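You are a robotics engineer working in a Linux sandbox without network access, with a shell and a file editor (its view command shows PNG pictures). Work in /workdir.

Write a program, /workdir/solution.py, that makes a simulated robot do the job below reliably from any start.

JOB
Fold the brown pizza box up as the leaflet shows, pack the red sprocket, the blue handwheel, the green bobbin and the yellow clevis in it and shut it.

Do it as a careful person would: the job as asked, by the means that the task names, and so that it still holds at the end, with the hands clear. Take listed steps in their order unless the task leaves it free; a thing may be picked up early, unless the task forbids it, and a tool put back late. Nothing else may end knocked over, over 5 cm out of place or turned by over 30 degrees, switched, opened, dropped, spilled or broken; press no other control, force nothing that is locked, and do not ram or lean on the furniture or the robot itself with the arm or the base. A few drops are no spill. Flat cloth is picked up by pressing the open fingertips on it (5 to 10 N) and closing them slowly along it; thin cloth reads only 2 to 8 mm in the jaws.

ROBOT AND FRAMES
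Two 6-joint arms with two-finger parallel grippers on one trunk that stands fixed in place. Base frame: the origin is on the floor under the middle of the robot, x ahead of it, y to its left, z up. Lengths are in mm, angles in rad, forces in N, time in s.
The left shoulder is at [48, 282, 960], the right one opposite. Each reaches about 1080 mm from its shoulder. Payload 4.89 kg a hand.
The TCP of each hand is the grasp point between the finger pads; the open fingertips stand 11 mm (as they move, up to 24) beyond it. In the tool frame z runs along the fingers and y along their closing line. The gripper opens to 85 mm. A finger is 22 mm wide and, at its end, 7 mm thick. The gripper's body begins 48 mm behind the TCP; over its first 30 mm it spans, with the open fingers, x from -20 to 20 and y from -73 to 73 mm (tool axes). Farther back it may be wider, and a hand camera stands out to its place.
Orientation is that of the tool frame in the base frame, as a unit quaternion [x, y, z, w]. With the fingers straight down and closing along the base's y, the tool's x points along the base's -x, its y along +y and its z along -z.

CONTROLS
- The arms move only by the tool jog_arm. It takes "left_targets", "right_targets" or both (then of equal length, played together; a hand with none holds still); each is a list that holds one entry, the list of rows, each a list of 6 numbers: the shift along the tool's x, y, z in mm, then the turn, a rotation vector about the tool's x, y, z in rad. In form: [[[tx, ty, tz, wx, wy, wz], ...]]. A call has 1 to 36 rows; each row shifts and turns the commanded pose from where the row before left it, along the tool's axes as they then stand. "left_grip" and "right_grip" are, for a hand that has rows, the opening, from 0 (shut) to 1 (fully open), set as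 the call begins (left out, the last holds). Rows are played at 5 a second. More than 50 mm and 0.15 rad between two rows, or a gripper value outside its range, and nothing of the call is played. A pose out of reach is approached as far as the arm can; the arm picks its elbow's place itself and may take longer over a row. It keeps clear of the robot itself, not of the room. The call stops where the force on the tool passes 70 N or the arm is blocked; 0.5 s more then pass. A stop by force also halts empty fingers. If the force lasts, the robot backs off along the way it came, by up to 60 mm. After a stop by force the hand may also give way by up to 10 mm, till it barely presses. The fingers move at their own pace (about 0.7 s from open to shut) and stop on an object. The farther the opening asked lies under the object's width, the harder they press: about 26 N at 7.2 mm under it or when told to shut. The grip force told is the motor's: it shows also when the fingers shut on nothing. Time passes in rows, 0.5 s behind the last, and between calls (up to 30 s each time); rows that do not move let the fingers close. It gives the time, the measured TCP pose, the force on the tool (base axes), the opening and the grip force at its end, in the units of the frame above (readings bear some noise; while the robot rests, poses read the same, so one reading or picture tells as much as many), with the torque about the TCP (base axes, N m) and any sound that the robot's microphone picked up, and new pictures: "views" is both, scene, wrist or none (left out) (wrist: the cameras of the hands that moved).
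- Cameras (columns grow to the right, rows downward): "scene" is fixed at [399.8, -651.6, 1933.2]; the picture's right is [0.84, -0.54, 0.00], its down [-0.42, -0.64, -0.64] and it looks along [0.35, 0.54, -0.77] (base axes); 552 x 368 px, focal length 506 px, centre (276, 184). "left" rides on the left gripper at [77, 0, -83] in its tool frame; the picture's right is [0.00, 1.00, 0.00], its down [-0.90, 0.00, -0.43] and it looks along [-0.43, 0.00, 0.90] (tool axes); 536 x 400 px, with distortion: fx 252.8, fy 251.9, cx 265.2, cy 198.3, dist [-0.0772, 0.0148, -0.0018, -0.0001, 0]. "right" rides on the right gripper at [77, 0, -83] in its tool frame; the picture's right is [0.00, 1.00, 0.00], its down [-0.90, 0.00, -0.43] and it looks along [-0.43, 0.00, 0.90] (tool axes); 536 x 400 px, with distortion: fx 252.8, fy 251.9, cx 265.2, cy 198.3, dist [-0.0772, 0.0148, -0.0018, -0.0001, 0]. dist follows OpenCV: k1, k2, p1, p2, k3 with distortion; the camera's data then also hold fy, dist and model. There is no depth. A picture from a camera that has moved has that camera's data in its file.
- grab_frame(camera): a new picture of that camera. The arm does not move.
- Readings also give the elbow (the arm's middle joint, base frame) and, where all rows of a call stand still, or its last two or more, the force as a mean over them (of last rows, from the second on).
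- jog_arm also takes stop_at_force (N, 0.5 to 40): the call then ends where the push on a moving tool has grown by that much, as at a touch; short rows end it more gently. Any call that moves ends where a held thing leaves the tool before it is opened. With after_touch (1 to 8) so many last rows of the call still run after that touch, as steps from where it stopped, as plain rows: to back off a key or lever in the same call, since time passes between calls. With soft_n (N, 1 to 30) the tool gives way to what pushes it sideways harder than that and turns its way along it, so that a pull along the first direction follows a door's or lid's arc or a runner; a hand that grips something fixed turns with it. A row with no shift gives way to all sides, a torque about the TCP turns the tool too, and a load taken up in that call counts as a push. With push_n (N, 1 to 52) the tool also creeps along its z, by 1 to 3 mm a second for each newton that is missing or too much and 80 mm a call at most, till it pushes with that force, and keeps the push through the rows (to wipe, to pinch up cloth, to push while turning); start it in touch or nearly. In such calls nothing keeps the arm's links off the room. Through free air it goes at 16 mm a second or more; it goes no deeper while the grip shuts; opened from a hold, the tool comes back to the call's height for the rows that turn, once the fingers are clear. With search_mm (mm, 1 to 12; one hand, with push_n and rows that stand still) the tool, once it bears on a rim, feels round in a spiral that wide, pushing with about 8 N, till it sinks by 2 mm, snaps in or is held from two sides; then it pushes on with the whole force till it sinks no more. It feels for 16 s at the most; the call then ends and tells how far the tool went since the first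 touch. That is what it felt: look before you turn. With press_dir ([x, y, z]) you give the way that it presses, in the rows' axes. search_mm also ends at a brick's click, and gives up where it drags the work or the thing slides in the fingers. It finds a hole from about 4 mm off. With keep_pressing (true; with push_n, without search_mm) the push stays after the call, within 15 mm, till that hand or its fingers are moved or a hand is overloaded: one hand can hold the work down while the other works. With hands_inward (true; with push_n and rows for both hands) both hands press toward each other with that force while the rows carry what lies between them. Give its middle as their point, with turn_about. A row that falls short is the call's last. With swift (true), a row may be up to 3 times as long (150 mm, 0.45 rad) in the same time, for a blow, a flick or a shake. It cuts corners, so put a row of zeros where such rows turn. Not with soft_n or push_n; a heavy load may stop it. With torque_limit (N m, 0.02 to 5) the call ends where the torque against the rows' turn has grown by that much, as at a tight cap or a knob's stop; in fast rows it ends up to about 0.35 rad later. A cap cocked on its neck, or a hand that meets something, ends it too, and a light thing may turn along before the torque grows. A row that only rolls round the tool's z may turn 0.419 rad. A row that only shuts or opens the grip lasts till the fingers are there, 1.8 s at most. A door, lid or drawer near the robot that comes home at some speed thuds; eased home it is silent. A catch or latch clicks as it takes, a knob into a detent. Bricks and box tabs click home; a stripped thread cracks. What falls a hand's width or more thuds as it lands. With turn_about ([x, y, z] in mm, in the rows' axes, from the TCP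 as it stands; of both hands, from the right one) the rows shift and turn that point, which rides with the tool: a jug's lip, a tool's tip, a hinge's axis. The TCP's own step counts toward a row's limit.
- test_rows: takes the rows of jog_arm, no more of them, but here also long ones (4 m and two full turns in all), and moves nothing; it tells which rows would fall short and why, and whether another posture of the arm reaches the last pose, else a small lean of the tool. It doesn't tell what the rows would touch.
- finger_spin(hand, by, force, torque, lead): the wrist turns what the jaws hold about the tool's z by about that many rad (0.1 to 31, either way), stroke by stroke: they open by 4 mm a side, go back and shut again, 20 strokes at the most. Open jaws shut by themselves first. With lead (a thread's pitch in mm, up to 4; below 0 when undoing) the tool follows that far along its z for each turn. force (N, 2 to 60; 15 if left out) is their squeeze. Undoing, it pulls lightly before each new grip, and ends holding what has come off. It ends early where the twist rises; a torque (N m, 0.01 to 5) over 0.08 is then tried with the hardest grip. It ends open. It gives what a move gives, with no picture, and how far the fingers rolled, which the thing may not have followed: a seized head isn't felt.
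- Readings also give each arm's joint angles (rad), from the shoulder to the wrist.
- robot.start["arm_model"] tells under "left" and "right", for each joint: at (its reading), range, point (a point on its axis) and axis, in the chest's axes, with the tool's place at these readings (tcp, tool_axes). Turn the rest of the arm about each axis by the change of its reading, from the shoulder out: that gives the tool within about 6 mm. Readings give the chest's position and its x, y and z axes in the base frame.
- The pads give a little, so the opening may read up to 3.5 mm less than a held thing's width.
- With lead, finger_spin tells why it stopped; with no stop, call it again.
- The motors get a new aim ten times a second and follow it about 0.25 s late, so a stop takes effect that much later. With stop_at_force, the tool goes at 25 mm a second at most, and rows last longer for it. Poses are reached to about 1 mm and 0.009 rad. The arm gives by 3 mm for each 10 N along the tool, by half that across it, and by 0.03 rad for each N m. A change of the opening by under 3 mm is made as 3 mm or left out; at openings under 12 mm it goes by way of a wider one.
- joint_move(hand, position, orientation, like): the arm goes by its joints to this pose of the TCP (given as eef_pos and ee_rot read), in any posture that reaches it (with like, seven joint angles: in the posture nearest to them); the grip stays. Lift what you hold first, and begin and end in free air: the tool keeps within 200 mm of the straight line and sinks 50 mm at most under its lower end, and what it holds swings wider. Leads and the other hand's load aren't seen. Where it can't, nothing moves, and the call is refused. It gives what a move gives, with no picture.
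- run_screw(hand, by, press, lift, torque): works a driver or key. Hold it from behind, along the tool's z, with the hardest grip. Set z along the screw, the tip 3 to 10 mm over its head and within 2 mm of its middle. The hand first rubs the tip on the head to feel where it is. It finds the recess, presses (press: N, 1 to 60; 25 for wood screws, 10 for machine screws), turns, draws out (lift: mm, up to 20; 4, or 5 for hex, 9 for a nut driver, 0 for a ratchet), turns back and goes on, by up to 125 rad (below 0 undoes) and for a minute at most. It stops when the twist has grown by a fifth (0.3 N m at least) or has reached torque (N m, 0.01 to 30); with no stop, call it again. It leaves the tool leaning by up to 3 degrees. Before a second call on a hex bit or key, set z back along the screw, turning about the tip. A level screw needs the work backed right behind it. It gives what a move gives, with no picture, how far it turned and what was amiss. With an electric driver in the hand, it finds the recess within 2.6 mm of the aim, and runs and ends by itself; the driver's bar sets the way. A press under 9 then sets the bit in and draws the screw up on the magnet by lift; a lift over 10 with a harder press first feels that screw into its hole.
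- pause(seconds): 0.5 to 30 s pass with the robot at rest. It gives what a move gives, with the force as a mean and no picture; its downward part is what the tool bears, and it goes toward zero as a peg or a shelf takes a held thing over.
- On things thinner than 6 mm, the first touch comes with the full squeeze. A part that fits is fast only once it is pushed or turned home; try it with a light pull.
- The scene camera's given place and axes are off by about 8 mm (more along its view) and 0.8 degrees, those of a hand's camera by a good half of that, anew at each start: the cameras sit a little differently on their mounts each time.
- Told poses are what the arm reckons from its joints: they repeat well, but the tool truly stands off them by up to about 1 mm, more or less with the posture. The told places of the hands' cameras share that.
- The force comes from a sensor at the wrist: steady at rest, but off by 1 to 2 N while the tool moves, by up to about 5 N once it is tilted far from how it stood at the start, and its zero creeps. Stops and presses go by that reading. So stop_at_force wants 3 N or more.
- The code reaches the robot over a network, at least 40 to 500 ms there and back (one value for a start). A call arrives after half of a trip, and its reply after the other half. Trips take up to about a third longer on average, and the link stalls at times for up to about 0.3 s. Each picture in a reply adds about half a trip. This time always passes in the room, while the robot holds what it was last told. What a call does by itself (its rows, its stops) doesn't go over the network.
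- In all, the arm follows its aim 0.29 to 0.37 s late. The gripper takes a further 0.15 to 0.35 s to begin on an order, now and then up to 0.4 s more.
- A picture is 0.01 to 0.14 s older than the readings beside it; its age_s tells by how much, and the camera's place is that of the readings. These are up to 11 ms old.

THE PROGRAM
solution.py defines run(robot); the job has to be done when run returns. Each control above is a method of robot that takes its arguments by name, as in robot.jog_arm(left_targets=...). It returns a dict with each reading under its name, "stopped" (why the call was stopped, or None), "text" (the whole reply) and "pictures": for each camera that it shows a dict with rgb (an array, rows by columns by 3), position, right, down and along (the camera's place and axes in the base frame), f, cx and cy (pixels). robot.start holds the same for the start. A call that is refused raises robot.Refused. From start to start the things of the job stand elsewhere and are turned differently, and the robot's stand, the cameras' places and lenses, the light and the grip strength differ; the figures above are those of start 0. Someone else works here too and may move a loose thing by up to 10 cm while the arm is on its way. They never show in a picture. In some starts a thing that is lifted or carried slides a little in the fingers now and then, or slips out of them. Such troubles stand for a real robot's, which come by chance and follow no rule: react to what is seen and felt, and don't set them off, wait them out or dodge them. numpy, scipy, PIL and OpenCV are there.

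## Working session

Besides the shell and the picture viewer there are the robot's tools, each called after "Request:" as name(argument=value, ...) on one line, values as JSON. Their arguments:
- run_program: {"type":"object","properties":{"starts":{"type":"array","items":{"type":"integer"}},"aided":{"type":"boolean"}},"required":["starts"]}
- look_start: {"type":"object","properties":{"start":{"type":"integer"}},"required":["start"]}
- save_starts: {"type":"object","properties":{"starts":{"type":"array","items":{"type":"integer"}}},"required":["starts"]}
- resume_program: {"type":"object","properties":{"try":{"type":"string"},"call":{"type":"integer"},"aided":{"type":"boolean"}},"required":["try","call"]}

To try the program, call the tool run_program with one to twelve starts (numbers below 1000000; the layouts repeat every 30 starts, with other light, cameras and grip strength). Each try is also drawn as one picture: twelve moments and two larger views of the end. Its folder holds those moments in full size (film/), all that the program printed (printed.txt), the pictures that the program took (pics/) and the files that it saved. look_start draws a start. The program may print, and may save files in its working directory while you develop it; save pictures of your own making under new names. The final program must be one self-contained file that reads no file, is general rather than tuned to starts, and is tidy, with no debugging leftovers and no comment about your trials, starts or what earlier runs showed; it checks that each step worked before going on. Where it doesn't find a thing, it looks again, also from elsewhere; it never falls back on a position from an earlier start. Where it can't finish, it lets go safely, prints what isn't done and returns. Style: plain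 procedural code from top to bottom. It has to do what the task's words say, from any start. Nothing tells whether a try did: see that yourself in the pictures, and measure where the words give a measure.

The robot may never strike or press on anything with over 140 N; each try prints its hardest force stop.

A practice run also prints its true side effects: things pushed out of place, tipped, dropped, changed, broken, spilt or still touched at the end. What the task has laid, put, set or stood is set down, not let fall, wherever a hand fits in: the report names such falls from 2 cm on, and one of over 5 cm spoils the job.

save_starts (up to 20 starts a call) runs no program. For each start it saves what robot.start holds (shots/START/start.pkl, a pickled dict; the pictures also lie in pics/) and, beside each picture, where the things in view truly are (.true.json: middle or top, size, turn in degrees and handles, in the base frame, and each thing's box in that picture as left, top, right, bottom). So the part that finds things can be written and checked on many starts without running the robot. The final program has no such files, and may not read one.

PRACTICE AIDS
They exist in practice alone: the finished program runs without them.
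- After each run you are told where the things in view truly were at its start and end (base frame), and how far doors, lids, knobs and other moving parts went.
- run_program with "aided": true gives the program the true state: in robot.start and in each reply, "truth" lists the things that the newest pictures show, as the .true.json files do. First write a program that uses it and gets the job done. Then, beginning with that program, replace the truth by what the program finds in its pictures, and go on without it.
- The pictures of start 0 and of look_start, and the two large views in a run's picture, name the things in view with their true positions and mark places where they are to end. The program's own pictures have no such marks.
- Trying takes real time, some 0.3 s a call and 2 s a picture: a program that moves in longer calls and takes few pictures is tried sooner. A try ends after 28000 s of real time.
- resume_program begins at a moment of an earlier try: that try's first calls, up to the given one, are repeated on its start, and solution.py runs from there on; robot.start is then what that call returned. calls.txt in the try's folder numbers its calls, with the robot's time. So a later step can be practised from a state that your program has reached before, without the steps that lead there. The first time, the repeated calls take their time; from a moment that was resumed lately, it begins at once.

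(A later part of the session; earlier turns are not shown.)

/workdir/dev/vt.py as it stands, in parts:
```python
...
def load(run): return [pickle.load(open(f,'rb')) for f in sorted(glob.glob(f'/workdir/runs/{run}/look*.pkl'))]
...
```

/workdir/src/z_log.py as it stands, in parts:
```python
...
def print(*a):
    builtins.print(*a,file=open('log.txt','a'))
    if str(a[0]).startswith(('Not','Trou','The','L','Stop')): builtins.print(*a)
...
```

```bash
cd /workdir; cat src/e_pack.py; echo; cat src/g_main.py
```

```text
# ---------------------------------------------------------------- packing

def packed(name):
    """Whether the part is seen in the tray, not on another one and clear of where the wings and the flap will come."""
    (x, y), r = place_in_box(name), PARTS[name].long / 2
    alone = all(np.linalg.norm(place_in_box(other) - (x, y)) > (PARTS[name].short + PARTS[other].short) / 2 - 8
                for other in PARTS if other != name)
    return name in S['in sight'] and alone and abs(x) + r < 85 and r - 82 < y < 93 - r


def astray(name):
    """Whether the part lies in, on or close beside the tray, but not at its spot."""
    return from_middle(name) < 150 and np.linalg.norm(place_in_box(name) - PARTS[name].spot) > 12


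def foot(name):
    """The point of the table or of the box's floor on which the part stands."""
    return np.r_[S['parts'][name][:2], S['table'] + CARD * (from_middle(name) < 90)]


def cramped():
    """Whether a part lies so near to the box that the hand has no room."""
    return beside_parts(S['c'][0], 160)[1] > S['c'][1] + 10


def slanted(p, heading, lean, width):
    """The pose of the right hand, camera uppermost, whose pads hold a part that stands at p."""
    d = np.array([cos(heading), sin(heading), 0])
    R = frame(d * sin(lean) - UP * cos(lean), d)
    return p + UP * (3 + 11 * sin(lean) + 9 * cos(lean)) - R[:, 2] * (tip_length(width) - 9), R


def room(pose, width, name):
    """How far the right hand and its wrist keep from the box's walls and from all parts but the named one."""
    up = np.arange(0, 90, 5)
    out = np.interp(up, [0, 18, 25, 43, 70, 90], [width / 2 + 7, width / 2 + 8, width / 2 + 13, width / 2 + 23, 72, 75])
    hand = [(x, s * y, tip_length(width) - z) for x in (-11, 0, 11) for s in (1, -1) for y, z in zip(out, up)]
    last, middle = wrist_joints('right', pose)
    points = np.vstack([pose[0] + np.array(hand + [(80, 0, -92), (-10, 0, -110), (0, 0, -170)]) @ pose[1].T,
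                        np.linspace(last, last + 1.2 * (middle - last), 4)])
    radii, gaps = np.r_[np.zeros(len(hand)), 26, [52] * 6], []
    for panel, (R, t) in folded(S['fold']).items():
        if panel != 'floor':
            q, outline = (in_box(points) - t) @ R, np.array(PANELS[panel][3])
            beyond = np.maximum(0, np.maximum(outline.min(0) - q[:, :2], q[:, :2] - outline.max(0)))
            gaps.append(np.linalg.norm(np.c_[beyond, q[:, 2] - CARD / 2], axis=1) - CARD / 2)
    for other, part in S['parts'].items():
        if other != name:
            beside = np.linalg.norm(points[:, :2] - part[:2], axis=1) - PARTS[other].long / 2
            gaps.append(np.maximum(beside, points[:, 2] - S['table'] - 30))
    return (np.array(gaps) - radii).min()


def jutting(pose):
    """How far the right hand's camera or the forearm reach, low down, past the parts' place toward other furniture."""
    camera, middle = pose[0] + pose[1] @ [84, 0, -92], wrist_joints('right', pose)[1]
    forearm = middle + 150 * unit(np.cross(from_shoulder('right', middle), UP))
    aside = [min(S['rightmost'] - 75 - y, S['table'] + 180 - z) + r for (_, y, z), r in ((camera, 20), (forearm, 45))]
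    return max(0, camera[0] - S['edge'] - 415) + max(0, *aside)


def least_lean(p, heading, width, least=0):
    """The least lean at which the right hand reaches p, or None."""
    for lean in range(least, 55, 3):
        if stretch('right', slanted(p, heading, lean, width)) < STRETCH + np.clip(lean - 15, 0, 28):
            return lean


def plan_grasp(name):
    """The heading, lean, width and opening of the best grasp; it leans as much as the way to the box will need."""
    long, short = PARTS[name].long, PARTS[name].short
    part, options = S['parts'][name], []
    p, q = foot(name), world([*PARTS[name].spot, 40])
    for off in range(-120, -14, 5):
        heading = bearing('right', p) + off
        turn = (heading - part[2] + 45) % 180 - 45
        width = short if turn < 45 else long
        askew = abs((turn + 45) % 90 - 45) * (long != short)
        lean = least_lean(p, heading, width, least_lean(q, bearing('right', q) - 22, width) or 0)
        if lean is not None:
            pose = slanted(p, heading, lean, width)
            awkward = .05 * abs(off + 30) + 15 * (width > short) + jutting(pose)
            for margin, risk in ((24, 0), (14, 20)):
                cost = lean + 1.5 * askew + awkward + risk - 8 * min(6, room(pose, width + margin, name))
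                options.append((cost, heading, lean, width, width + margin))
    if not options:
        raise Trouble('the %s is out of reach' % name)
    return min(options)[1:]


def plan_release(name, lean, width):
    """The pose that sets the part down at its spot in the box, or near it if another part lies there.

    A hand that leans far is set up to 15 degrees straighter, so that its wrist keeps off the lid.
    """
    def pose_at(spot):
        q = world([*spot, CARD])
        heading = bearing('right', q) - 22
        return slanted(q, heading, least_lean(q, heading, width, max(lean - 15, min(lean, 24))) or lean, width)

    def cost(spot):
        gaps = [np.linalg.norm(world([*spot, 0])[:2] - part[:2]) - (PARTS[other].long + PARTS[name].long) / 2
                for other, part in S['parts'].items() if other != name]
        return np.linalg.norm(np.subtract(spot, PARTS[name].spot)) - 30 * min(4, room(pose_at(spot), width + 10, name), *gaps)
    nearby = [np.add(PARTS[name].spot, (x, y)) for x in (-3, 0, 3) for y in (-3, 0, 3)]
    return pose_at(min(nearby + [(x, y) for x in range(-48, 49, 12) for y in range(-48, 55, 12)], key=cost))


def pick(name):
    """Hover over the part until it is seen where it is expected, then take it."""
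    for _ in range(5):
        if cramped() or astray(name):
            raise Trouble('a part lies too near to the box')
        expected = S['parts'][name].copy()
        heading, lean, width, wide = plan_grasp(name)
        travel({'right': moved(slanted(foot(name), heading, lean, width), 55 * UP)}, 200, {'right': wide})
        move({'right': S['aim']['right']}, rest=1)
        if not see_parts([take_view('right')], [name]):
            search('the ' + name, lambda views: name in see_parts(views))
            park('left')
            continue
        part = S['parts'][name]
        if np.linalg.norm(part[:2] - expected[:2]) < 12 and abs(wrap(2 * (part[2] - expected[2]))) < 20:
            break
    else:
        raise Trouble('the %s is not where it was seen' % name)
    pose = slanted(foot(name), heading, lean, width)
    move({'right': moved(pose, 35 * UP)})
    if move({'right': pose}, 12, stop_at_force=8):
        raise Trouble('the hand came down on something')
    set_grip('right', 0)
    if not 13 < opening('right') < PARTS[name].long + 6:
        set_grip('right', 85)
        raise Trouble('the hand has no proper hold on the ' + name)
    return pose, lean, width


def set_down(h, most):
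    """Lower what the hand carries until it stands, and open the fingers a little."""
    move({h: shifted(h, -most * UP)}, 3, stop_at_force=3)
    S['carrying'] = S['fallen'] = None
    set_grip(h, opening(h) + 11)


def look_down_on(name):
    """Find a part at the box from straight above, since it may lie on the rim or on another part."""
    ahead = turned(UP, bearing('right', S['parts'][name]) - 30)[:, 0] @ S['B']
    park('left')
    for _ in range(2):
        move({'right': reaching('right', [*place_in_box(name), 280], tan(25) * ahead - UP, ahead, CAMERA)}, rest=2)
        see_parts([take_view('right')], [name])
    move({h: lookout(h) for h in HANDS})


def retrieve(name):
    """Bring a part that has fallen at the box to its spot: lift it off the rim, or slide it under a fingertip."""
    place = place_in_box(name)
    h, way = 'left' if place[0] > 0 else 'right', np.r_[PARTS[name].spot - place, 0]
    aim = np.clip(place, -74, 74) if from_middle(name) < 84 else place
    hold_down(OTHER[h], [-SIDE[h] * 70, -93, 52], 25, 0, force=15)
    travel({h: reaching(h, [*aim, 95], -UP, [SIDE[h], 0, 0])}, grip={h: 0})
    touch(h, -95 * UP, 3)
    top = in_box(fingertip(h))[2]
    if top > 58:
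        lift([h], 10)
        set_grip(h, 80)
        move({h: shifted(h, (44 - top) * UP)}, 3, stop_at_force=5)
        set_grip(h, 0)
        S['carrying'], S['fallen'] = h, name
        move({h: [shifted(h, 45 * UP), shifted(h, way + 45 * UP)]}, 10)
        set_down(h, 95)
    else:
        outside = top < 45 and from_middle(name) > 92
        slide(h, np.r_[place / 2, 0] if outside else way, 7)


def pack(name):
    """Take one step toward having the part packed; it counts as fallen from when it is lifted until it stands again."""
    if astray(name):
        look_down_on(name)
    if astray(name) and from_middle(name) < 108:
        return retrieve(name)
    if cramped():
        return drag(beside_parts(S['c'][0]))
    park('left')
    taken, lean, width = pick(name)
    release = plan_release(name, lean, width)
    S['carrying'], S['fallen'] = 'right', name
    move({'right': [moved(taken, 75 * UP), moved(release, 75 * UP), moved(release, 22 * UP)]}, 25)
    set_down('right', 28)
    move({'right': moved(release, 90 * UP)}, 15)



# ---------------------------------------------------------------- the job

def let_go():
    """After trouble: set down what is still carried, open a hand that pinches the card and draw the hands back."""
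    take_stand(HANDS)
    carrier, S['carrying'] = S['carrying'], None
    if carrier:
        set_grip(carrier, 0)
        if opening(carrier) > 12:
            set_down(carrier, 110)
    for h in HANDS:
        if 1.5 < opening(h) < 12:
            set_grip(h, 30)
        p, R = S['aim'][h]
        move({h: within_reach(h, (p - 30 * R[:, 2], R))}, 10)


def attempt(what, action, expected, done, tries=3):
    """Do a step and look at the result, again if need be; expected tells what the step should make of the box."""
    for _ in range(tries):
        try:
            action()
        except Trouble as trouble:
            print('Trouble while %s: %s' % (what, trouble))
            let_go()
        look(expected)
        if done():
            return
    raise Trouble(what + ' did not work')


def bent(least, *names):
    return lambda: all(S['fold'][name] > least for name in names)


def pair(name, angle):
    return {h + ' ' + name: angle for h in HANDS}


def survey():
    """Find the blank, the parts and the table."""
    def all_parts(views):
        return len(see_parts(views)) == len(PARTS)
    views = search('the blank with the four parts', lambda views: all_parts(views) and see_box(views[-2:], {}))
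    feel_table()
    if not all_parts(views):
        search('one of the parts', all_parts)
    calibrate()


def bring_to(place):
    def there():
        return np.linalg.norm(S['c'][:2] - place) < 7
    if not there():
        attempt('sliding the box', lambda: drag(place), dict(zip('xy', place)), there, 5)


def place_blank():
    for _ in range(6):
        bring_to(turning_place())
        attempt('turning the blank', swing, {'yaw': S['yaw'] + wrap(90 - S['yaw']), 'lid': -8}, lambda: True)
        if abs(wrap(S['yaw'] - 90)) < 5:
            return bring_to(beside_parts(S['edge'] + OVERHANG))
    raise Trouble('turning the blank did not work')


def fold_tray():
    for h in HANDS:
        side = h + ' side'
        attempt('lifting the ' + side, lambda: buckle_side(h), {side: 24}, bent(12, side))
        attempt('folding the ' + side, lambda: fold_side(h), {side: 82}, bent(70, side))
    for end in ('back', 'front'):
        for h in HANDS:
            ear = '%s %s ear' % (h, end)
            attempt('folding the ' + ear, lambda: fold_ear(h, end), {ear: 85}, bent(65, ear))
    attempt('squaring the sides', square_sides, pair('side', 82), bent(74, 'left side', 'right side'))
    attempt('raising the front wall', raise_front, {'front': 50}, bent(35, 'front'))
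    attempt('bending the inner wall', curl_front, {'front': 51, 'top': 2, 'inner': 44}, bent(28, 'inner'))
    tray = {'front': 89.3, 'top': 92, 'inner': 87, **pair('side', 89.5), **pair('front ear', 90)}
    attempt('locking the front wall', lock_front, tray, lambda: S['locked'] and S['fold']['front'] > 82)
    S['fold'].update(tray)
    S['spread'] = {name: spread for name, spread in S['spread'].items() if name not in tray}


def fold_lid():
    attempt('raising the back wall', raise_back, {'back': 34, 'lid': 0}, bent(18, 'back'))
    bring_to(beside_parts(max(S['c'][0], 745)))
    for h in HANDS:
        attempt('folding the %s wing' % h, lambda: fold_wing(h), {h + ' wing': 68}, bent(55, h + ' wing'))
    attempt('folding the flap', fold_flap, {'flap': 68}, bent(55, 'flap'))


def pack_parts():
    """Pack each part, and check them all once more; one that has fallen into the tray is set down anew."""
    for name in [*PARTS] * 2:
        if not packed(name):
            attempt('packing the ' + name, lambda: pack(name), {}, lambda: packed(name), 6)
        for _ in range(2):
            if S['fallen'] == name:
                attempt('setting the %s down' % name, lambda: pack(name), {}, lambda: True)


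def shut_box():
    attempt('lowering the lid', lower_lid, {'back': 90, 'lid': 66, **pair('wing', 87), **pair('back ear', 90)}, bent(55, 'lid'))
    attempt('tucking the flap in', tuck_flap, {'lid': 80, 'flap': 95}, bent(76, 'lid', 'flap'))
    attempt('pressing the lid home', press_lid, {'lid': 90, 'flap': 92, **pair('wing', 88)},
            lambda: S['flush'] and S['fold']['lid'] > 86 and bent(72, 'flap', 'left wing', 'right wing')())


def give_up(trouble, undone):
    print('Stopped: %s.  Not done: %s.' % (trouble, ', '.join(undone)))
    try:
        let_go()
        lift(HANDS, 60)
    except Trouble as further:
        print('The hands could not be drawn clear: %s' % further)


def run(robot):
    S.update(robot=robot, heard='', table=740., span=(500, 1150), parts={}, carrying=None, fallen=None, locked=False, flush=False,
             fold=dict.fromkeys(CREASES, 0.), mount=dict.fromkeys(MOUNT_SPREAD, 0.), spread={**PLACE_SPREAD, **MOUNT_SPREAD})
    note(robot.start)
    S['aim'] = {h: measured(h) for h in HANDS}
    set_box(0, 0, 0)
    steps = {'finding the things': survey, 'placing the blank': place_blank, 'folding the tray': fold_tray,
             'folding the lid': fold_lid, 'packing the parts': pack_parts, 'shutting the box': shut_box}
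    for done, step in enumerate(steps.values()):
        try:
            step()
        except Trouble as trouble:
            return give_up(trouble, list(steps)[done:])
    print('The box is folded, packed and shut.')
```

```bash
cd /workdir; cat > /tmp/y4.py <<'E'
import pickle,numpy as np,collections
O=sum([pickle.load(open('/tmp/y2_%d.pkl'%k,'rb')) for k in (0,1)],[])
MS=[(1,14),(.7,14),(.7,30),(.7,45),(1,45),(.7,62),(1.25,30)]
ref=collections.defaultdict(list)
for o in O:
    if o[7]>.72: ref[o[0],o[5]].append(o[8:10])
def true(o):
    r=np.array(ref[o[0],o[5]]); return len(r) and np.linalg.norm(r-o[8:10],axis=1).min()<25
names=('red sprocket','blue handwheel','green bobbin','yellow clevis')
for o in O: pass
TR=[true(o) for o in O]
for combo in [[MS[0]],MS[:2],[MS[0],MS[1],MS[3]],[MS[0],MS[1],MS[2]],[MS[0],MS[1],MS[5]],[MS[0],MS[1],MS[4]],[MS[0],MS[3]],[MS[0],MS[2]],MS]:
    print(combo)
    for name in names:
        B=collections.defaultdict(float);F=[]
        for o,t in zip(O,TR):
            if o[5]!=name: continue
            if t: B[o[0],o[1]]=max(B[o[0],o[1]],o[7] if o[6] in combo else 0)
            elif o[6] in combo and o[7]>.42 and o[1]>0: F.append(o)
        l=np.array(list(B.values()))
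        low=sorted(B.items(),key=lambda kv:kv[1])[:4]
        print('  ',name,len(l),np.percentile(l,[1,5,25,50]).round(2),[(k[0][:3]+k[0][9:],k[1],round(v,2)) for k,v in low],'F',[(o[0][:3]+o[0][9:],o[1],round(o[7],2),round(o[8]),round(o[9])) for o in sorted(F,key=lambda o:-o[7])][:3])
E
python3 /tmp/y4.py
```

```text
[(1, 14)]
   red sprocket 296 [0.35 0.46 0.81 0.84] [('03811', 1, 0.0), ('056804', 18, 0.0), ('051366', 1, 0.32), ('056804', 12, 0.35)] F []
   blue handwheel 330 [0.   0.39 0.68 0.79] [('051524', 12, 0.0), ('051524', 18, 0.0), ('0561013', 6, 0.0), ('056959', 24, 0.0)] F []
   green bobbin 328 [0.   0.49 0.81 0.9 ] [('0380', 6, 0.0), ('051397', 1, 0.0), ('051397', 6, 0.0), ('051428', 18, 0.0)] F []
   yellow clevis 377 [0.   0.   0.57 0.67] [('051524', 25, 0.0), ('056702', 31, 0.0), ('056702', 34, 0.0), ('056702', 38, 0.0)] F []
[(1, 14), (0.7, 14)]
   red sprocket 296 [0.42 0.58 0.82 0.84] [('056804', 18, 0.36), ('051366', 1, 0.36), ('03811', 1, 0.42), ('056804', 12, 0.42)] F []
   blue handwheel 330 [0.33 0.49 0.81 0.84] [('056959', 24, 0.31), ('03811', 30, 0.32), ('041160', 6, 0.32), ('051524', 18, 0.33)] F []
   green bobbin 328 [0.33 0.54 0.9  0.92] [('051428', 18, 0.3), ('051397', 1, 0.31), ('051397', 6, 0.31), ('0380', 6, 0.33)] F []
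   yellow clevis 377 [0.   0.35 0.7  0.81] [('056702', 31, 0.0), ('056702', 34, 0.0), ('056702', 38, 0.0), ('056702', 41, 0.0)] F []
[(1, 14), (0.7, 14), (0.7, 45)]
   red sprocket 296 [0.42 0.58 0.82 0.84] [('056804', 18, 0.36), ('051366', 1, 0.36), ('03811', 1, 0.42), ('056804', 12, 0.42)] F []
   blue handwheel 330 [0.33 0.49 0.81 0.84] [('056959', 24, 0.31), ('03811', 30, 0.32), ('041160', 6, 0.32), ('051524', 18, 0.33)] F []
   green bobbin 328 [0.33 0.54 0.9  0.92] [('051428', 18, 0.3), ('051397', 1, 0.31), ('051397', 6, 0.31), ('0380', 6, 0.33)] F []
   yellow clevis 377 [0.34 0.4  0.74 0.83] [('051524', 25, 0.3), ('056738', 50, 0.32), ('041229', 26, 0.33), ('056738', 44, 0.34)] F []
[(1, 14), (0.7, 14), (0.7, 30)]
   red sprocket 296 [0.42 0.58 0.82 0.84] [('056804', 18, 0.36), ('051366', 1, 0.36), ('03811', 1, 0.42), ('056804', 12, 0.42)] F []
   blue handwheel 330 [0.33 0.49 0.81 0.84] [('056959', 24, 0.31), ('03811', 30, 0.32), ('041160', 6, 0.32), ('051524', 18, 0.33)] F []
   green bobbin 328 [0.33 0.54 0.9  0.92] [('051428', 18, 0.3), ('051397', 1, 0.31), ('051397', 6, 0.31), ('0380', 6, 0.33)] F []
   yellow clevis 377 [0.34 0.4  0.74 0.82] [('051524', 25, 0.3), ('056738', 50, 0.32), ('041229', 26, 0.33), ('056738', 44, 0.34)] F []
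[(1, 14), (0.7, 14), (0.7, 62)]
   red sprocket 296 [0.42 0.58 0.82 0.84] [('056804', 18, 0.36), ('051366', 1, 0.36), ('03811', 1, 0.42), ('056804', 12, 0.42)] F []
   blue handwheel 330 [0.33 0.49 0.81 0.84] [('056959', 24, 0.31), ('03811', 30, 0.32), ('041160', 6, 0.32), ('051524', 18, 0.33)] F []
   green bobbin 328 [0.33 0.54 0.9  0.92] [('051428', 18, 0.3), ('051397', 1, 0.31), ('051397', 6, 0.31), ('0380', 6, 0.33)] F []
   yellow clevis 377 [0.34 0.4  0.74 0.82] [('051524', 25, 0.3), ('056738', 50, 0.32), ('041229', 26, 0.33), ('056738', 44, 0.34)] F []
[(1, 14), (0.7, 14), (1, 45)]
   red sprocket 296 [0.42 0.58 0.82 0.84] [('056804', 18, 0.36), ('051366', 1, 0.36), ('03811', 1, 0.42), ('056804', 12, 0.42)] F []
   blue handwheel 330 [0.33 0.49 0.81 0.84] [('056959', 24, 0.31), ('03811', 30, 0.32), ('041160', 6, 0.32), ('051524', 18, 0.33)] F []
   green bobbin 328 [0.33 0.54 0.9  0.92] [('051428', 18, 0.3), ('051397', 1, 0.31), ('051397', 6, 0.31), ('0380', 6, 0.33)] F []
   yellow clevis 377 [0.34 0.4  0.74 0.82] [('051524', 25, 0.3), ('056738', 50, 0.32), ('041229', 26, 0.33), ('056738', 44, 0.34)] F []
[(1, 14), (0.7, 45)]
   red sprocket 296 [0.35 0.48 0.82 0.84] [('03811', 1, 0.0), ('056804', 18, 0.0), ('051366', 1, 0.32), ('056804', 12, 0.35)] F []
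   blue handwheel 330 [0.   0.39 0.69 0.79] [('051524', 12, 0.0), ('051524', 18, 0.0), ('0561013', 6, 0.0), ('056959', 24, 0.0)] F []
   green bobbin 328 [0.   0.49 0.81 0.9 ] [('0380', 6, 0.0), ('051397', 1, 0.0), ('051397', 6, 0.0), ('051428', 18, 0.0)] F []
   yellow clevis 377 [0.   0.34 0.71 0.82] [('056959', 1, 0.0), ('041160', 18, 0.0), ('041160', 24, 0.0), ('041160', 26, 0.0)] F []
[(1, 14), (0.7, 30)]
   red sprocket 296 [0.4  0.53 0.82 0.84] [('051366', 1, 0.33), ('056804', 18, 0.33), ('03811', 1, 0.35), ('056804', 12, 0.4)] F []
   blue handwheel 330 [0.   0.43 0.75 0.81] [('051524', 18, 0.0), ('0561013', 6, 0.0), ('056959', 24, 0.0), ('03811', 24, 0.0)] F []
   green bobbin 328 [0.   0.5  0.81 0.9 ] [('0380', 6, 0.0), ('051397', 1, 0.0), ('051397', 6, 0.0), ('051428', 18, 0.0)] F []
   yellow clevis 377 [0.32 0.38 0.74 0.82] [('056738', 50, 0.0), ('051524', 25, 0.3), ('056738', 53, 0.31), ('041229', 26, 0.31)] F []
[(1, 14), (0.7, 14), (0.7, 30), (0.7, 45), (1, 45), (0.7, 62), (1.25, 30)]
   red sprocket 296 [0.42 0.58 0.82 0.84] [('056804', 18, 0.36), ('051366', 1, 0.36), ('03811', 1, 0.42), ('056804', 12, 0.42)] F []
   blue handwheel 330 [0.33 0.49 0.81 0.84] [('056959', 24, 0.31), ('03811', 30, 0.32), ('041160', 6, 0.32), ('051524', 18, 0.33)] F []
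   green bobbin 328 [0.33 0.54 0.9  0.92] [('051428', 18, 0.3), ('051397', 1, 0.31), ('051397', 6, 0.31), ('0380', 6, 0.33)] F []
   yellow clevis 377 [0.34 0.4  0.74 0.83] [('051524', 25, 0.3), ('056738', 50, 0.32), ('041229', 26, 0.33), ('056738', 44, 0.34)] F []
```

```bash
cd /workdir; cat > /tmp/y5.py <<'E'
import pickle,numpy as np,collections
O=sum([pickle.load(open('/tmp/y2_%d.pkl'%k,'rb')) for k in (0,1)],[])
combo=[(1,14),(.7,14),(.7,45)]
for run in ('056_start702','056_start738'):
    B={}
    for o in O:
        if o[0]==run and o[6] in combo and o[1]>=24:
            k=(o[1],o[3],o[4]); 
            if o[7]>B.setdefault(k,{}).get(o[5],(0,))[0]: B[k][o[5]]=(round(o[7],2),round(o[8]),round(o[9]),int(o[12]))
    print(run)
    for k in sorted(B): print(' ',k,{n[0]:v for n,v in B[k].items()})
# in-box likeness for all
for name in ('red sprocket','blue handwheel','green bobbin','yellow clevis'):
    B=collections.defaultdict(float)
    for o in O:
        if o[5]==name and o[6] in combo and o[12] and o[4]==2 and o[3][:4] in ('pack','sett'): B[o[0],o[1]]=max(B[o[0],o[1]],o[7])
    print(name,len(B),[(k[0][:3]+k[0][9:],k[1],round(v,2)) for k,v in sorted(B.items(),key=lambda kv:kv[1])[:8]])
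E
python3 /tmp/y5.py; cat runs/056_start738/printed.txt; cat runs/056_start702/printed.txt
```

```text
056_start702
  (24, 'packing the red sprocket', 1) {'r': (0.92, 943, -323, 0), 'b': (0.36, 832, -318, 0)}
  (25, 'packing the red sprocket', 2) {'r': (0.83, 801, 194, 1), 'y': (0.75, 958, -221, 0)}
  (26, 'packing the blue handwheel', 1) {'b': (0.9, 822, -314, 0), 'g': (0.69, 755, -211, 0), 'y': (0.86, 959, -218, 0)}
  (27, 'packing the blue handwheel', 2) {'r': (0.84, 801, 195, 1), 'b': (0.91, 745, 202, 1), 'y': (0.73, 957, -219, 0)}
  (28, 'packing the green bobbin', 1) {'g': (0.93, 753, -211, 0)}
  (29, 'packing the green bobbin', 2) {'r': (0.86, 801, 198, 1), 'b': (0.9, 745, 202, 1), 'g': (0.94, 792, 127, 1), 'y': (0.74, 958, -221, 0)}
  (30, 'packing the yellow clevis', 1) {'y': (0.93, 957, -217, 0)}
  (31, 'packing the yellow clevis', 2) {'r': (0.85, 801, 198, 1), 'b': (0.89, 745, 202, 1), 'g': (0.94, 792, 127, 1), 'y': (0.92, 729, 137, 1)}
  (33, 'packing the yellow clevis', 3) {'r': (0.88, 804, 197, 1), 'b': (0.9, 744, 202, 1), 'g': (0.95, 790, 132, 1), 'y': (0.92, 732, 141, 1)}
  (34, 'packing the yellow clevis', 1) {'r': (0.84, 802, 194, 1), 'b': (0.76, 744, 198, 1), 'g': (0.9, 793, 136, 1), 'y': (0.96, 728, 137, 1)}
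  (35, 'packing the yellow clevis', 3) {'r': (0.88, 803, 197, 1), 'b': (0.91, 743, 202, 1), 'g': (0.95, 790, 133, 1), 'y': (0.94, 730, 130, 1)}
  (36, 'packing the yellow clevis', 3) {'r': (0.88, 803, 197, 1), 'b': (0.91, 744, 202, 1), 'g': (0.97, 790, 132, 1), 'y': (0.93, 730, 130, 1)}
  (37, 'packing the yellow clevis', 4) {'r': (0.86, 801, 198, 1), 'b': (0.91, 745, 201, 1), 'g': (0.94, 794, 129, 1), 'y': (0.92, 732, 141, 1)}
  (38, 'packing the yellow clevis', 1) {'r': (0.88, 804, 197, 1), 'b': (0.91, 744, 202, 1), 'g': (0.96, 790, 133, 1), 'y': (0.85, 727, 135, 1)}
  (39, 'packing the yellow clevis', 3) {'r': (0.88, 804, 197, 1), 'b': (0.91, 744, 202, 1), 'g': (0.96, 790, 133, 1), 'y': (0.92, 730, 130, 1)}
  (40, 'packing the yellow clevis', 3) {'r': (0.88, 803, 197, 1), 'b': (0.9, 743, 202, 1), 'g': (0.96, 790, 132, 1), 'y': (0.92, 731, 130, 1)}
  (41, 'packing the yellow clevis', 2) {'r': (0.86, 801, 198, 1), 'b': (0.9, 745, 202, 1), 'g': (0.94, 792, 127, 1), 'y': (0.93, 732, 135, 1)}
  (42, 'packing the yellow clevis', 1) {'r': (0.88, 803, 197, 1), 'b': (0.9, 744, 202, 1), 'g': (0.94, 791, 131, 1), 'y': (0.85, 730, 132, 1)}
  (43, 'packing the yellow clevis', 1) {'r': (0.84, 802, 194, 1), 'b': (0.6, 738, 198, 1), 'g': (0.87, 793, 136, 1), 'y': (0.92, 731, 135, 1)}
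  (44, 'packing the yellow clevis', 2) {'r': (0.86, 801, 198, 1), 'b': (0.89, 745, 201, 1), 'g': (0.94, 792, 127, 1), 'y': (0.91, 729, 133, 1)}
  (45, 'packing the yellow clevis', 1) {'r': (0.87, 803, 198, 1), 'b': (0.9, 743, 202, 1), 'g': (0.92, 791, 131, 1), 'y': (0.84, 727, 129, 1)}
  (46, 'packing the yellow clevis', 2) {'r': (0.86, 801, 198, 1), 'b': (0.91, 745, 201, 1), 'g': (0.94, 792, 127, 1), 'y': (0.93, 739, 136, 1)}
  (47, 'packing the yellow clevis', 1) {'r': (0.9, 802, 197, 1), 'b': (0.92, 746, 202, 1), 'g': (0.92, 794, 132, 1), 'y': (0.89, 739, 133, 1)}
  (48, 'packing the yellow clevis', 1) {'r': (0.91, 802, 197, 1), 'b': (0.91, 746, 202, 1), 'g': (0.92, 794, 132, 1), 'y': (0.9, 739, 133, 1)}
  (49, 'packing the yellow clevis', 1) {'r': (0.89, 803, 198, 1), 'b': (0.89, 743, 202, 1), 'g': (0.94, 790, 131, 1), 'y': (0.81, 737, 133, 1)}
  (50, 'packing the yellow clevis', 3) {'r': (0.89, 803, 197, 1), 'b': (0.9, 743, 202, 1), 'g': (0.95, 789, 132, 1), 'y': (0.93, 742, 140, 1)}
  (51, 'packing the yellow clevis', 1) {'r': (0.88, 803, 198, 1), 'b': (0.89, 743, 202, 1), 'g': (0.93, 790, 131, 1), 'y': (0.83, 737, 132, 1)}
  (52, 'packing the yellow clevis', 2) {'r': (0.85, 801, 198, 1), 'b': (0.9, 745, 201, 1), 'g': (0.93, 792, 126, 1), 'y': (0.94, 733, 135, 1)}
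056_start738
  (24, 'folding the right wing', 2) {'g': (0.81, 825, -187, 0), 'y': (0.35, 794, -254, 0)}
  (26, 'packing the red sprocket', 1) {'r': (0.88, 688, -187, 0), 'b': (0.91, 777, -344, 0), 'g': (0.91, 828, -182, 0), 'y': (0.94, 796, -253, 0)}
  (27, 'packing the red sprocket', 1) {'r': (0.9, 688, -187, 0), 'b': (0.9, 777, -344, 0), 'g': (0.91, 828, -182, 0), 'y': (0.94, 796, -253, 0)}
  (28, 'packing the red sprocket', 2) {'r': (0.81, 785, 202, 1), 'g': (0.86, 825, -187, 0), 'y': (0.36, 795, -256, 0)}
  (29, 'packing the blue handwheel', 1) {'b': (0.9, 776, -342, 0), 'g': (0.85, 825, -180, 0), 'y': (0.36, 806, -243, 0)}
  (30, 'packing the blue handwheel', 1) {'b': (0.9, 775, -342, 0), 'g': (0.94, 825, -180, 0), 'y': (0.59, 799, -249, 0)}
  (31, 'packing the blue handwheel', 2) {'r': (0.81, 785, 202, 1), 'b': (0.84, 729, 204, 1), 'g': (0.83, 825, -186, 0), 'y': (0.35, 795, -255, 0)}
  (32, 'packing the green bobbin', 1) {'g': (0.94, 824, -182, 0), 'y': (0.92, 792, -254, 0)}
  (33, 'packing the green bobbin', 2) {'r': (0.82, 785, 202, 1), 'b': (0.83, 729, 204, 1), 'g': (0.91, 782, 138, 1), 'y': (0.47, 795, -256, 0)}
  (34, 'packing the green bobbin', 1) {'r': (0.86, 786, 202, 1), 'g': (0.94, 777, 135, 1)}
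  (35, 'packing the green bobbin', 2) {'r': (0.81, 785, 202, 1), 'b': (0.82, 729, 197, 1), 'g': (0.93, 710, 149, 1), 'y': (0.38, 796, -255, 0)}
  (36, 'packing the yellow clevis', 1) {'r': (0.93, 785, 202, 1), 'b': (0.85, 726, 203, 1)}
  (37, 'packing the yellow clevis', 1) {'r': (0.93, 785, 202, 1), 'b': (0.85, 726, 203, 1)}
  (38, 'packing the yellow clevis', 2) {'r': (0.81, 785, 202, 1), 'b': (0.83, 729, 204, 1), 'g': (0.93, 711, 149, 1), 'y': (0.38, 796, -256, 0)}
  (39, 'packing the yellow clevis', 1) {'r': (0.93, 785, 202, 1), 'b': (0.86, 726, 203, 1)}
  (40, 'packing the yellow clevis', 1) {'r': (0.93, 785, 202, 1), 'b': (0.86, 726, 203, 1)}
  (41, 'packing the yellow clevis', 2) {'r': (0.82, 785, 202, 1), 'b': (0.83, 730, 205, 1), 'g': (0.94, 711, 149, 1), 'y': (0.39, 794, -257, 0)}
  (42, 'packing the yellow clevis', 1) {'r': (0.92, 786, 202, 1), 'b': (0.86, 727, 203, 1)}
  (43, 'packing the yellow clevis', 1) {'r': (0.93, 786, 202, 1), 'b': (0.86, 727, 203, 1)}
  (44, 'packing the yellow clevis', 2) {'r': (0.82, 784, 203, 1), 'b': (0.83, 729, 198, 1), 'g': (0.92, 696, 158, 1), 'y': (0.34, 796, -253, 0)}
  (45, 'packing the yellow clevis', 1) {'r': (0.92, 786, 203, 1), 'b': (0.86, 727, 204, 1)}
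  (46, 'packing the yellow clevis', 1) {'r': (0.92, 786, 203, 1), 'b': (0.86, 727, 204, 1)}
  (47, 'packing the yellow clevis', 2) {'r': (0.81, 785, 203, 1), 'b': (0.84, 730, 205, 1), 'g': (0.91, 696, 159, 1), 'y': (0.36, 795, -255, 0)}
  (48, 'packing the yellow clevis', 1) {'r': (0.93, 786, 202, 1), 'b': (0.86, 727, 204, 1)}
  (49, 'packing the yellow clevis', 1) {'r': (0.93, 786, 202, 1), 'b': (0.86, 727, 204, 1)}
  (50, 'packing the yellow clevis', 2) {'r': (0.81, 785, 203, 1), 'b': (0.82, 730, 206, 1), 'g': (0.92, 694, 161, 1), 'y': (0.32, 798, -252, 0)}
  (51, 'packing the yellow clevis', 1) {'r': (0.92, 786, 203, 1), 'b': (0.85, 727, 205, 1)}
  (52, 'packing the yellow clevis', 1) {'r': (0.92, 786, 203, 1), 'b': (0.85, 727, 205, 1)}
  (53, 'packing the yellow clevis', 2) {'r': (0.82, 786, 203, 1), 'b': (0.83, 731, 206, 1), 'g': (0.92, 694, 162, 1), 'y': (0.34, 799, -254, 0)}
red sprocket 150 [('056738', 35, 0.81), ('056738', 38, 0.81), ('056738', 47, 0.81), ('056738', 28, 0.81), ('056738', 31, 0.81), ('056738', 50, 0.81), ('041160', 26, 0.81), ('051524', 35, 0.82)]
blue handwheel 113 [('0380', 35, 0.81), ('0380', 29, 0.81), ('0380', 32, 0.82), ('0380', 27, 0.82), ('051524', 35, 0.82), ('056738', 50, 0.82), ('056959', 35, 0.82), ('051586', 32, 0.82)]
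green bobbin 83 [('0380', 32, 0.9), ('0380', 29, 0.91), ('051524', 35, 0.91), ('0380', 35, 0.91), ('056738', 47, 0.91), ('056738', 33, 0.91), ('041160', 33, 0.92), ('051397', 32, 0.92)]
yellow clevis 38 [('041197', 30, 0.74), ('051586', 32, 0.83), ('051524', 35, 0.84), ('041160', 33, 0.85), ('051397', 35, 0.85), ('051493', 31, 0.85), ('051428', 36, 0.86), ('041125', 32, 0.87)]
Trouble while packing the yellow clevis: the right hand found nothing to touch
Trouble while packing the yellow clevis: the right hand found nothing to touch
Trouble while packing the yellow clevis: the right hand found nothing to touch
Stopped: packing the yellow clevis did not work.  Not done: packing the parts, shutting the box.
Trouble while packing the yellow clevis: the yellow clevis is not where it was seen
Trouble while packing the yellow clevis: the hand has no proper hold on the yellow clevis
Stopped: packing the yellow clevis did not work.  Not done: packing the parts, shutting the box.
```

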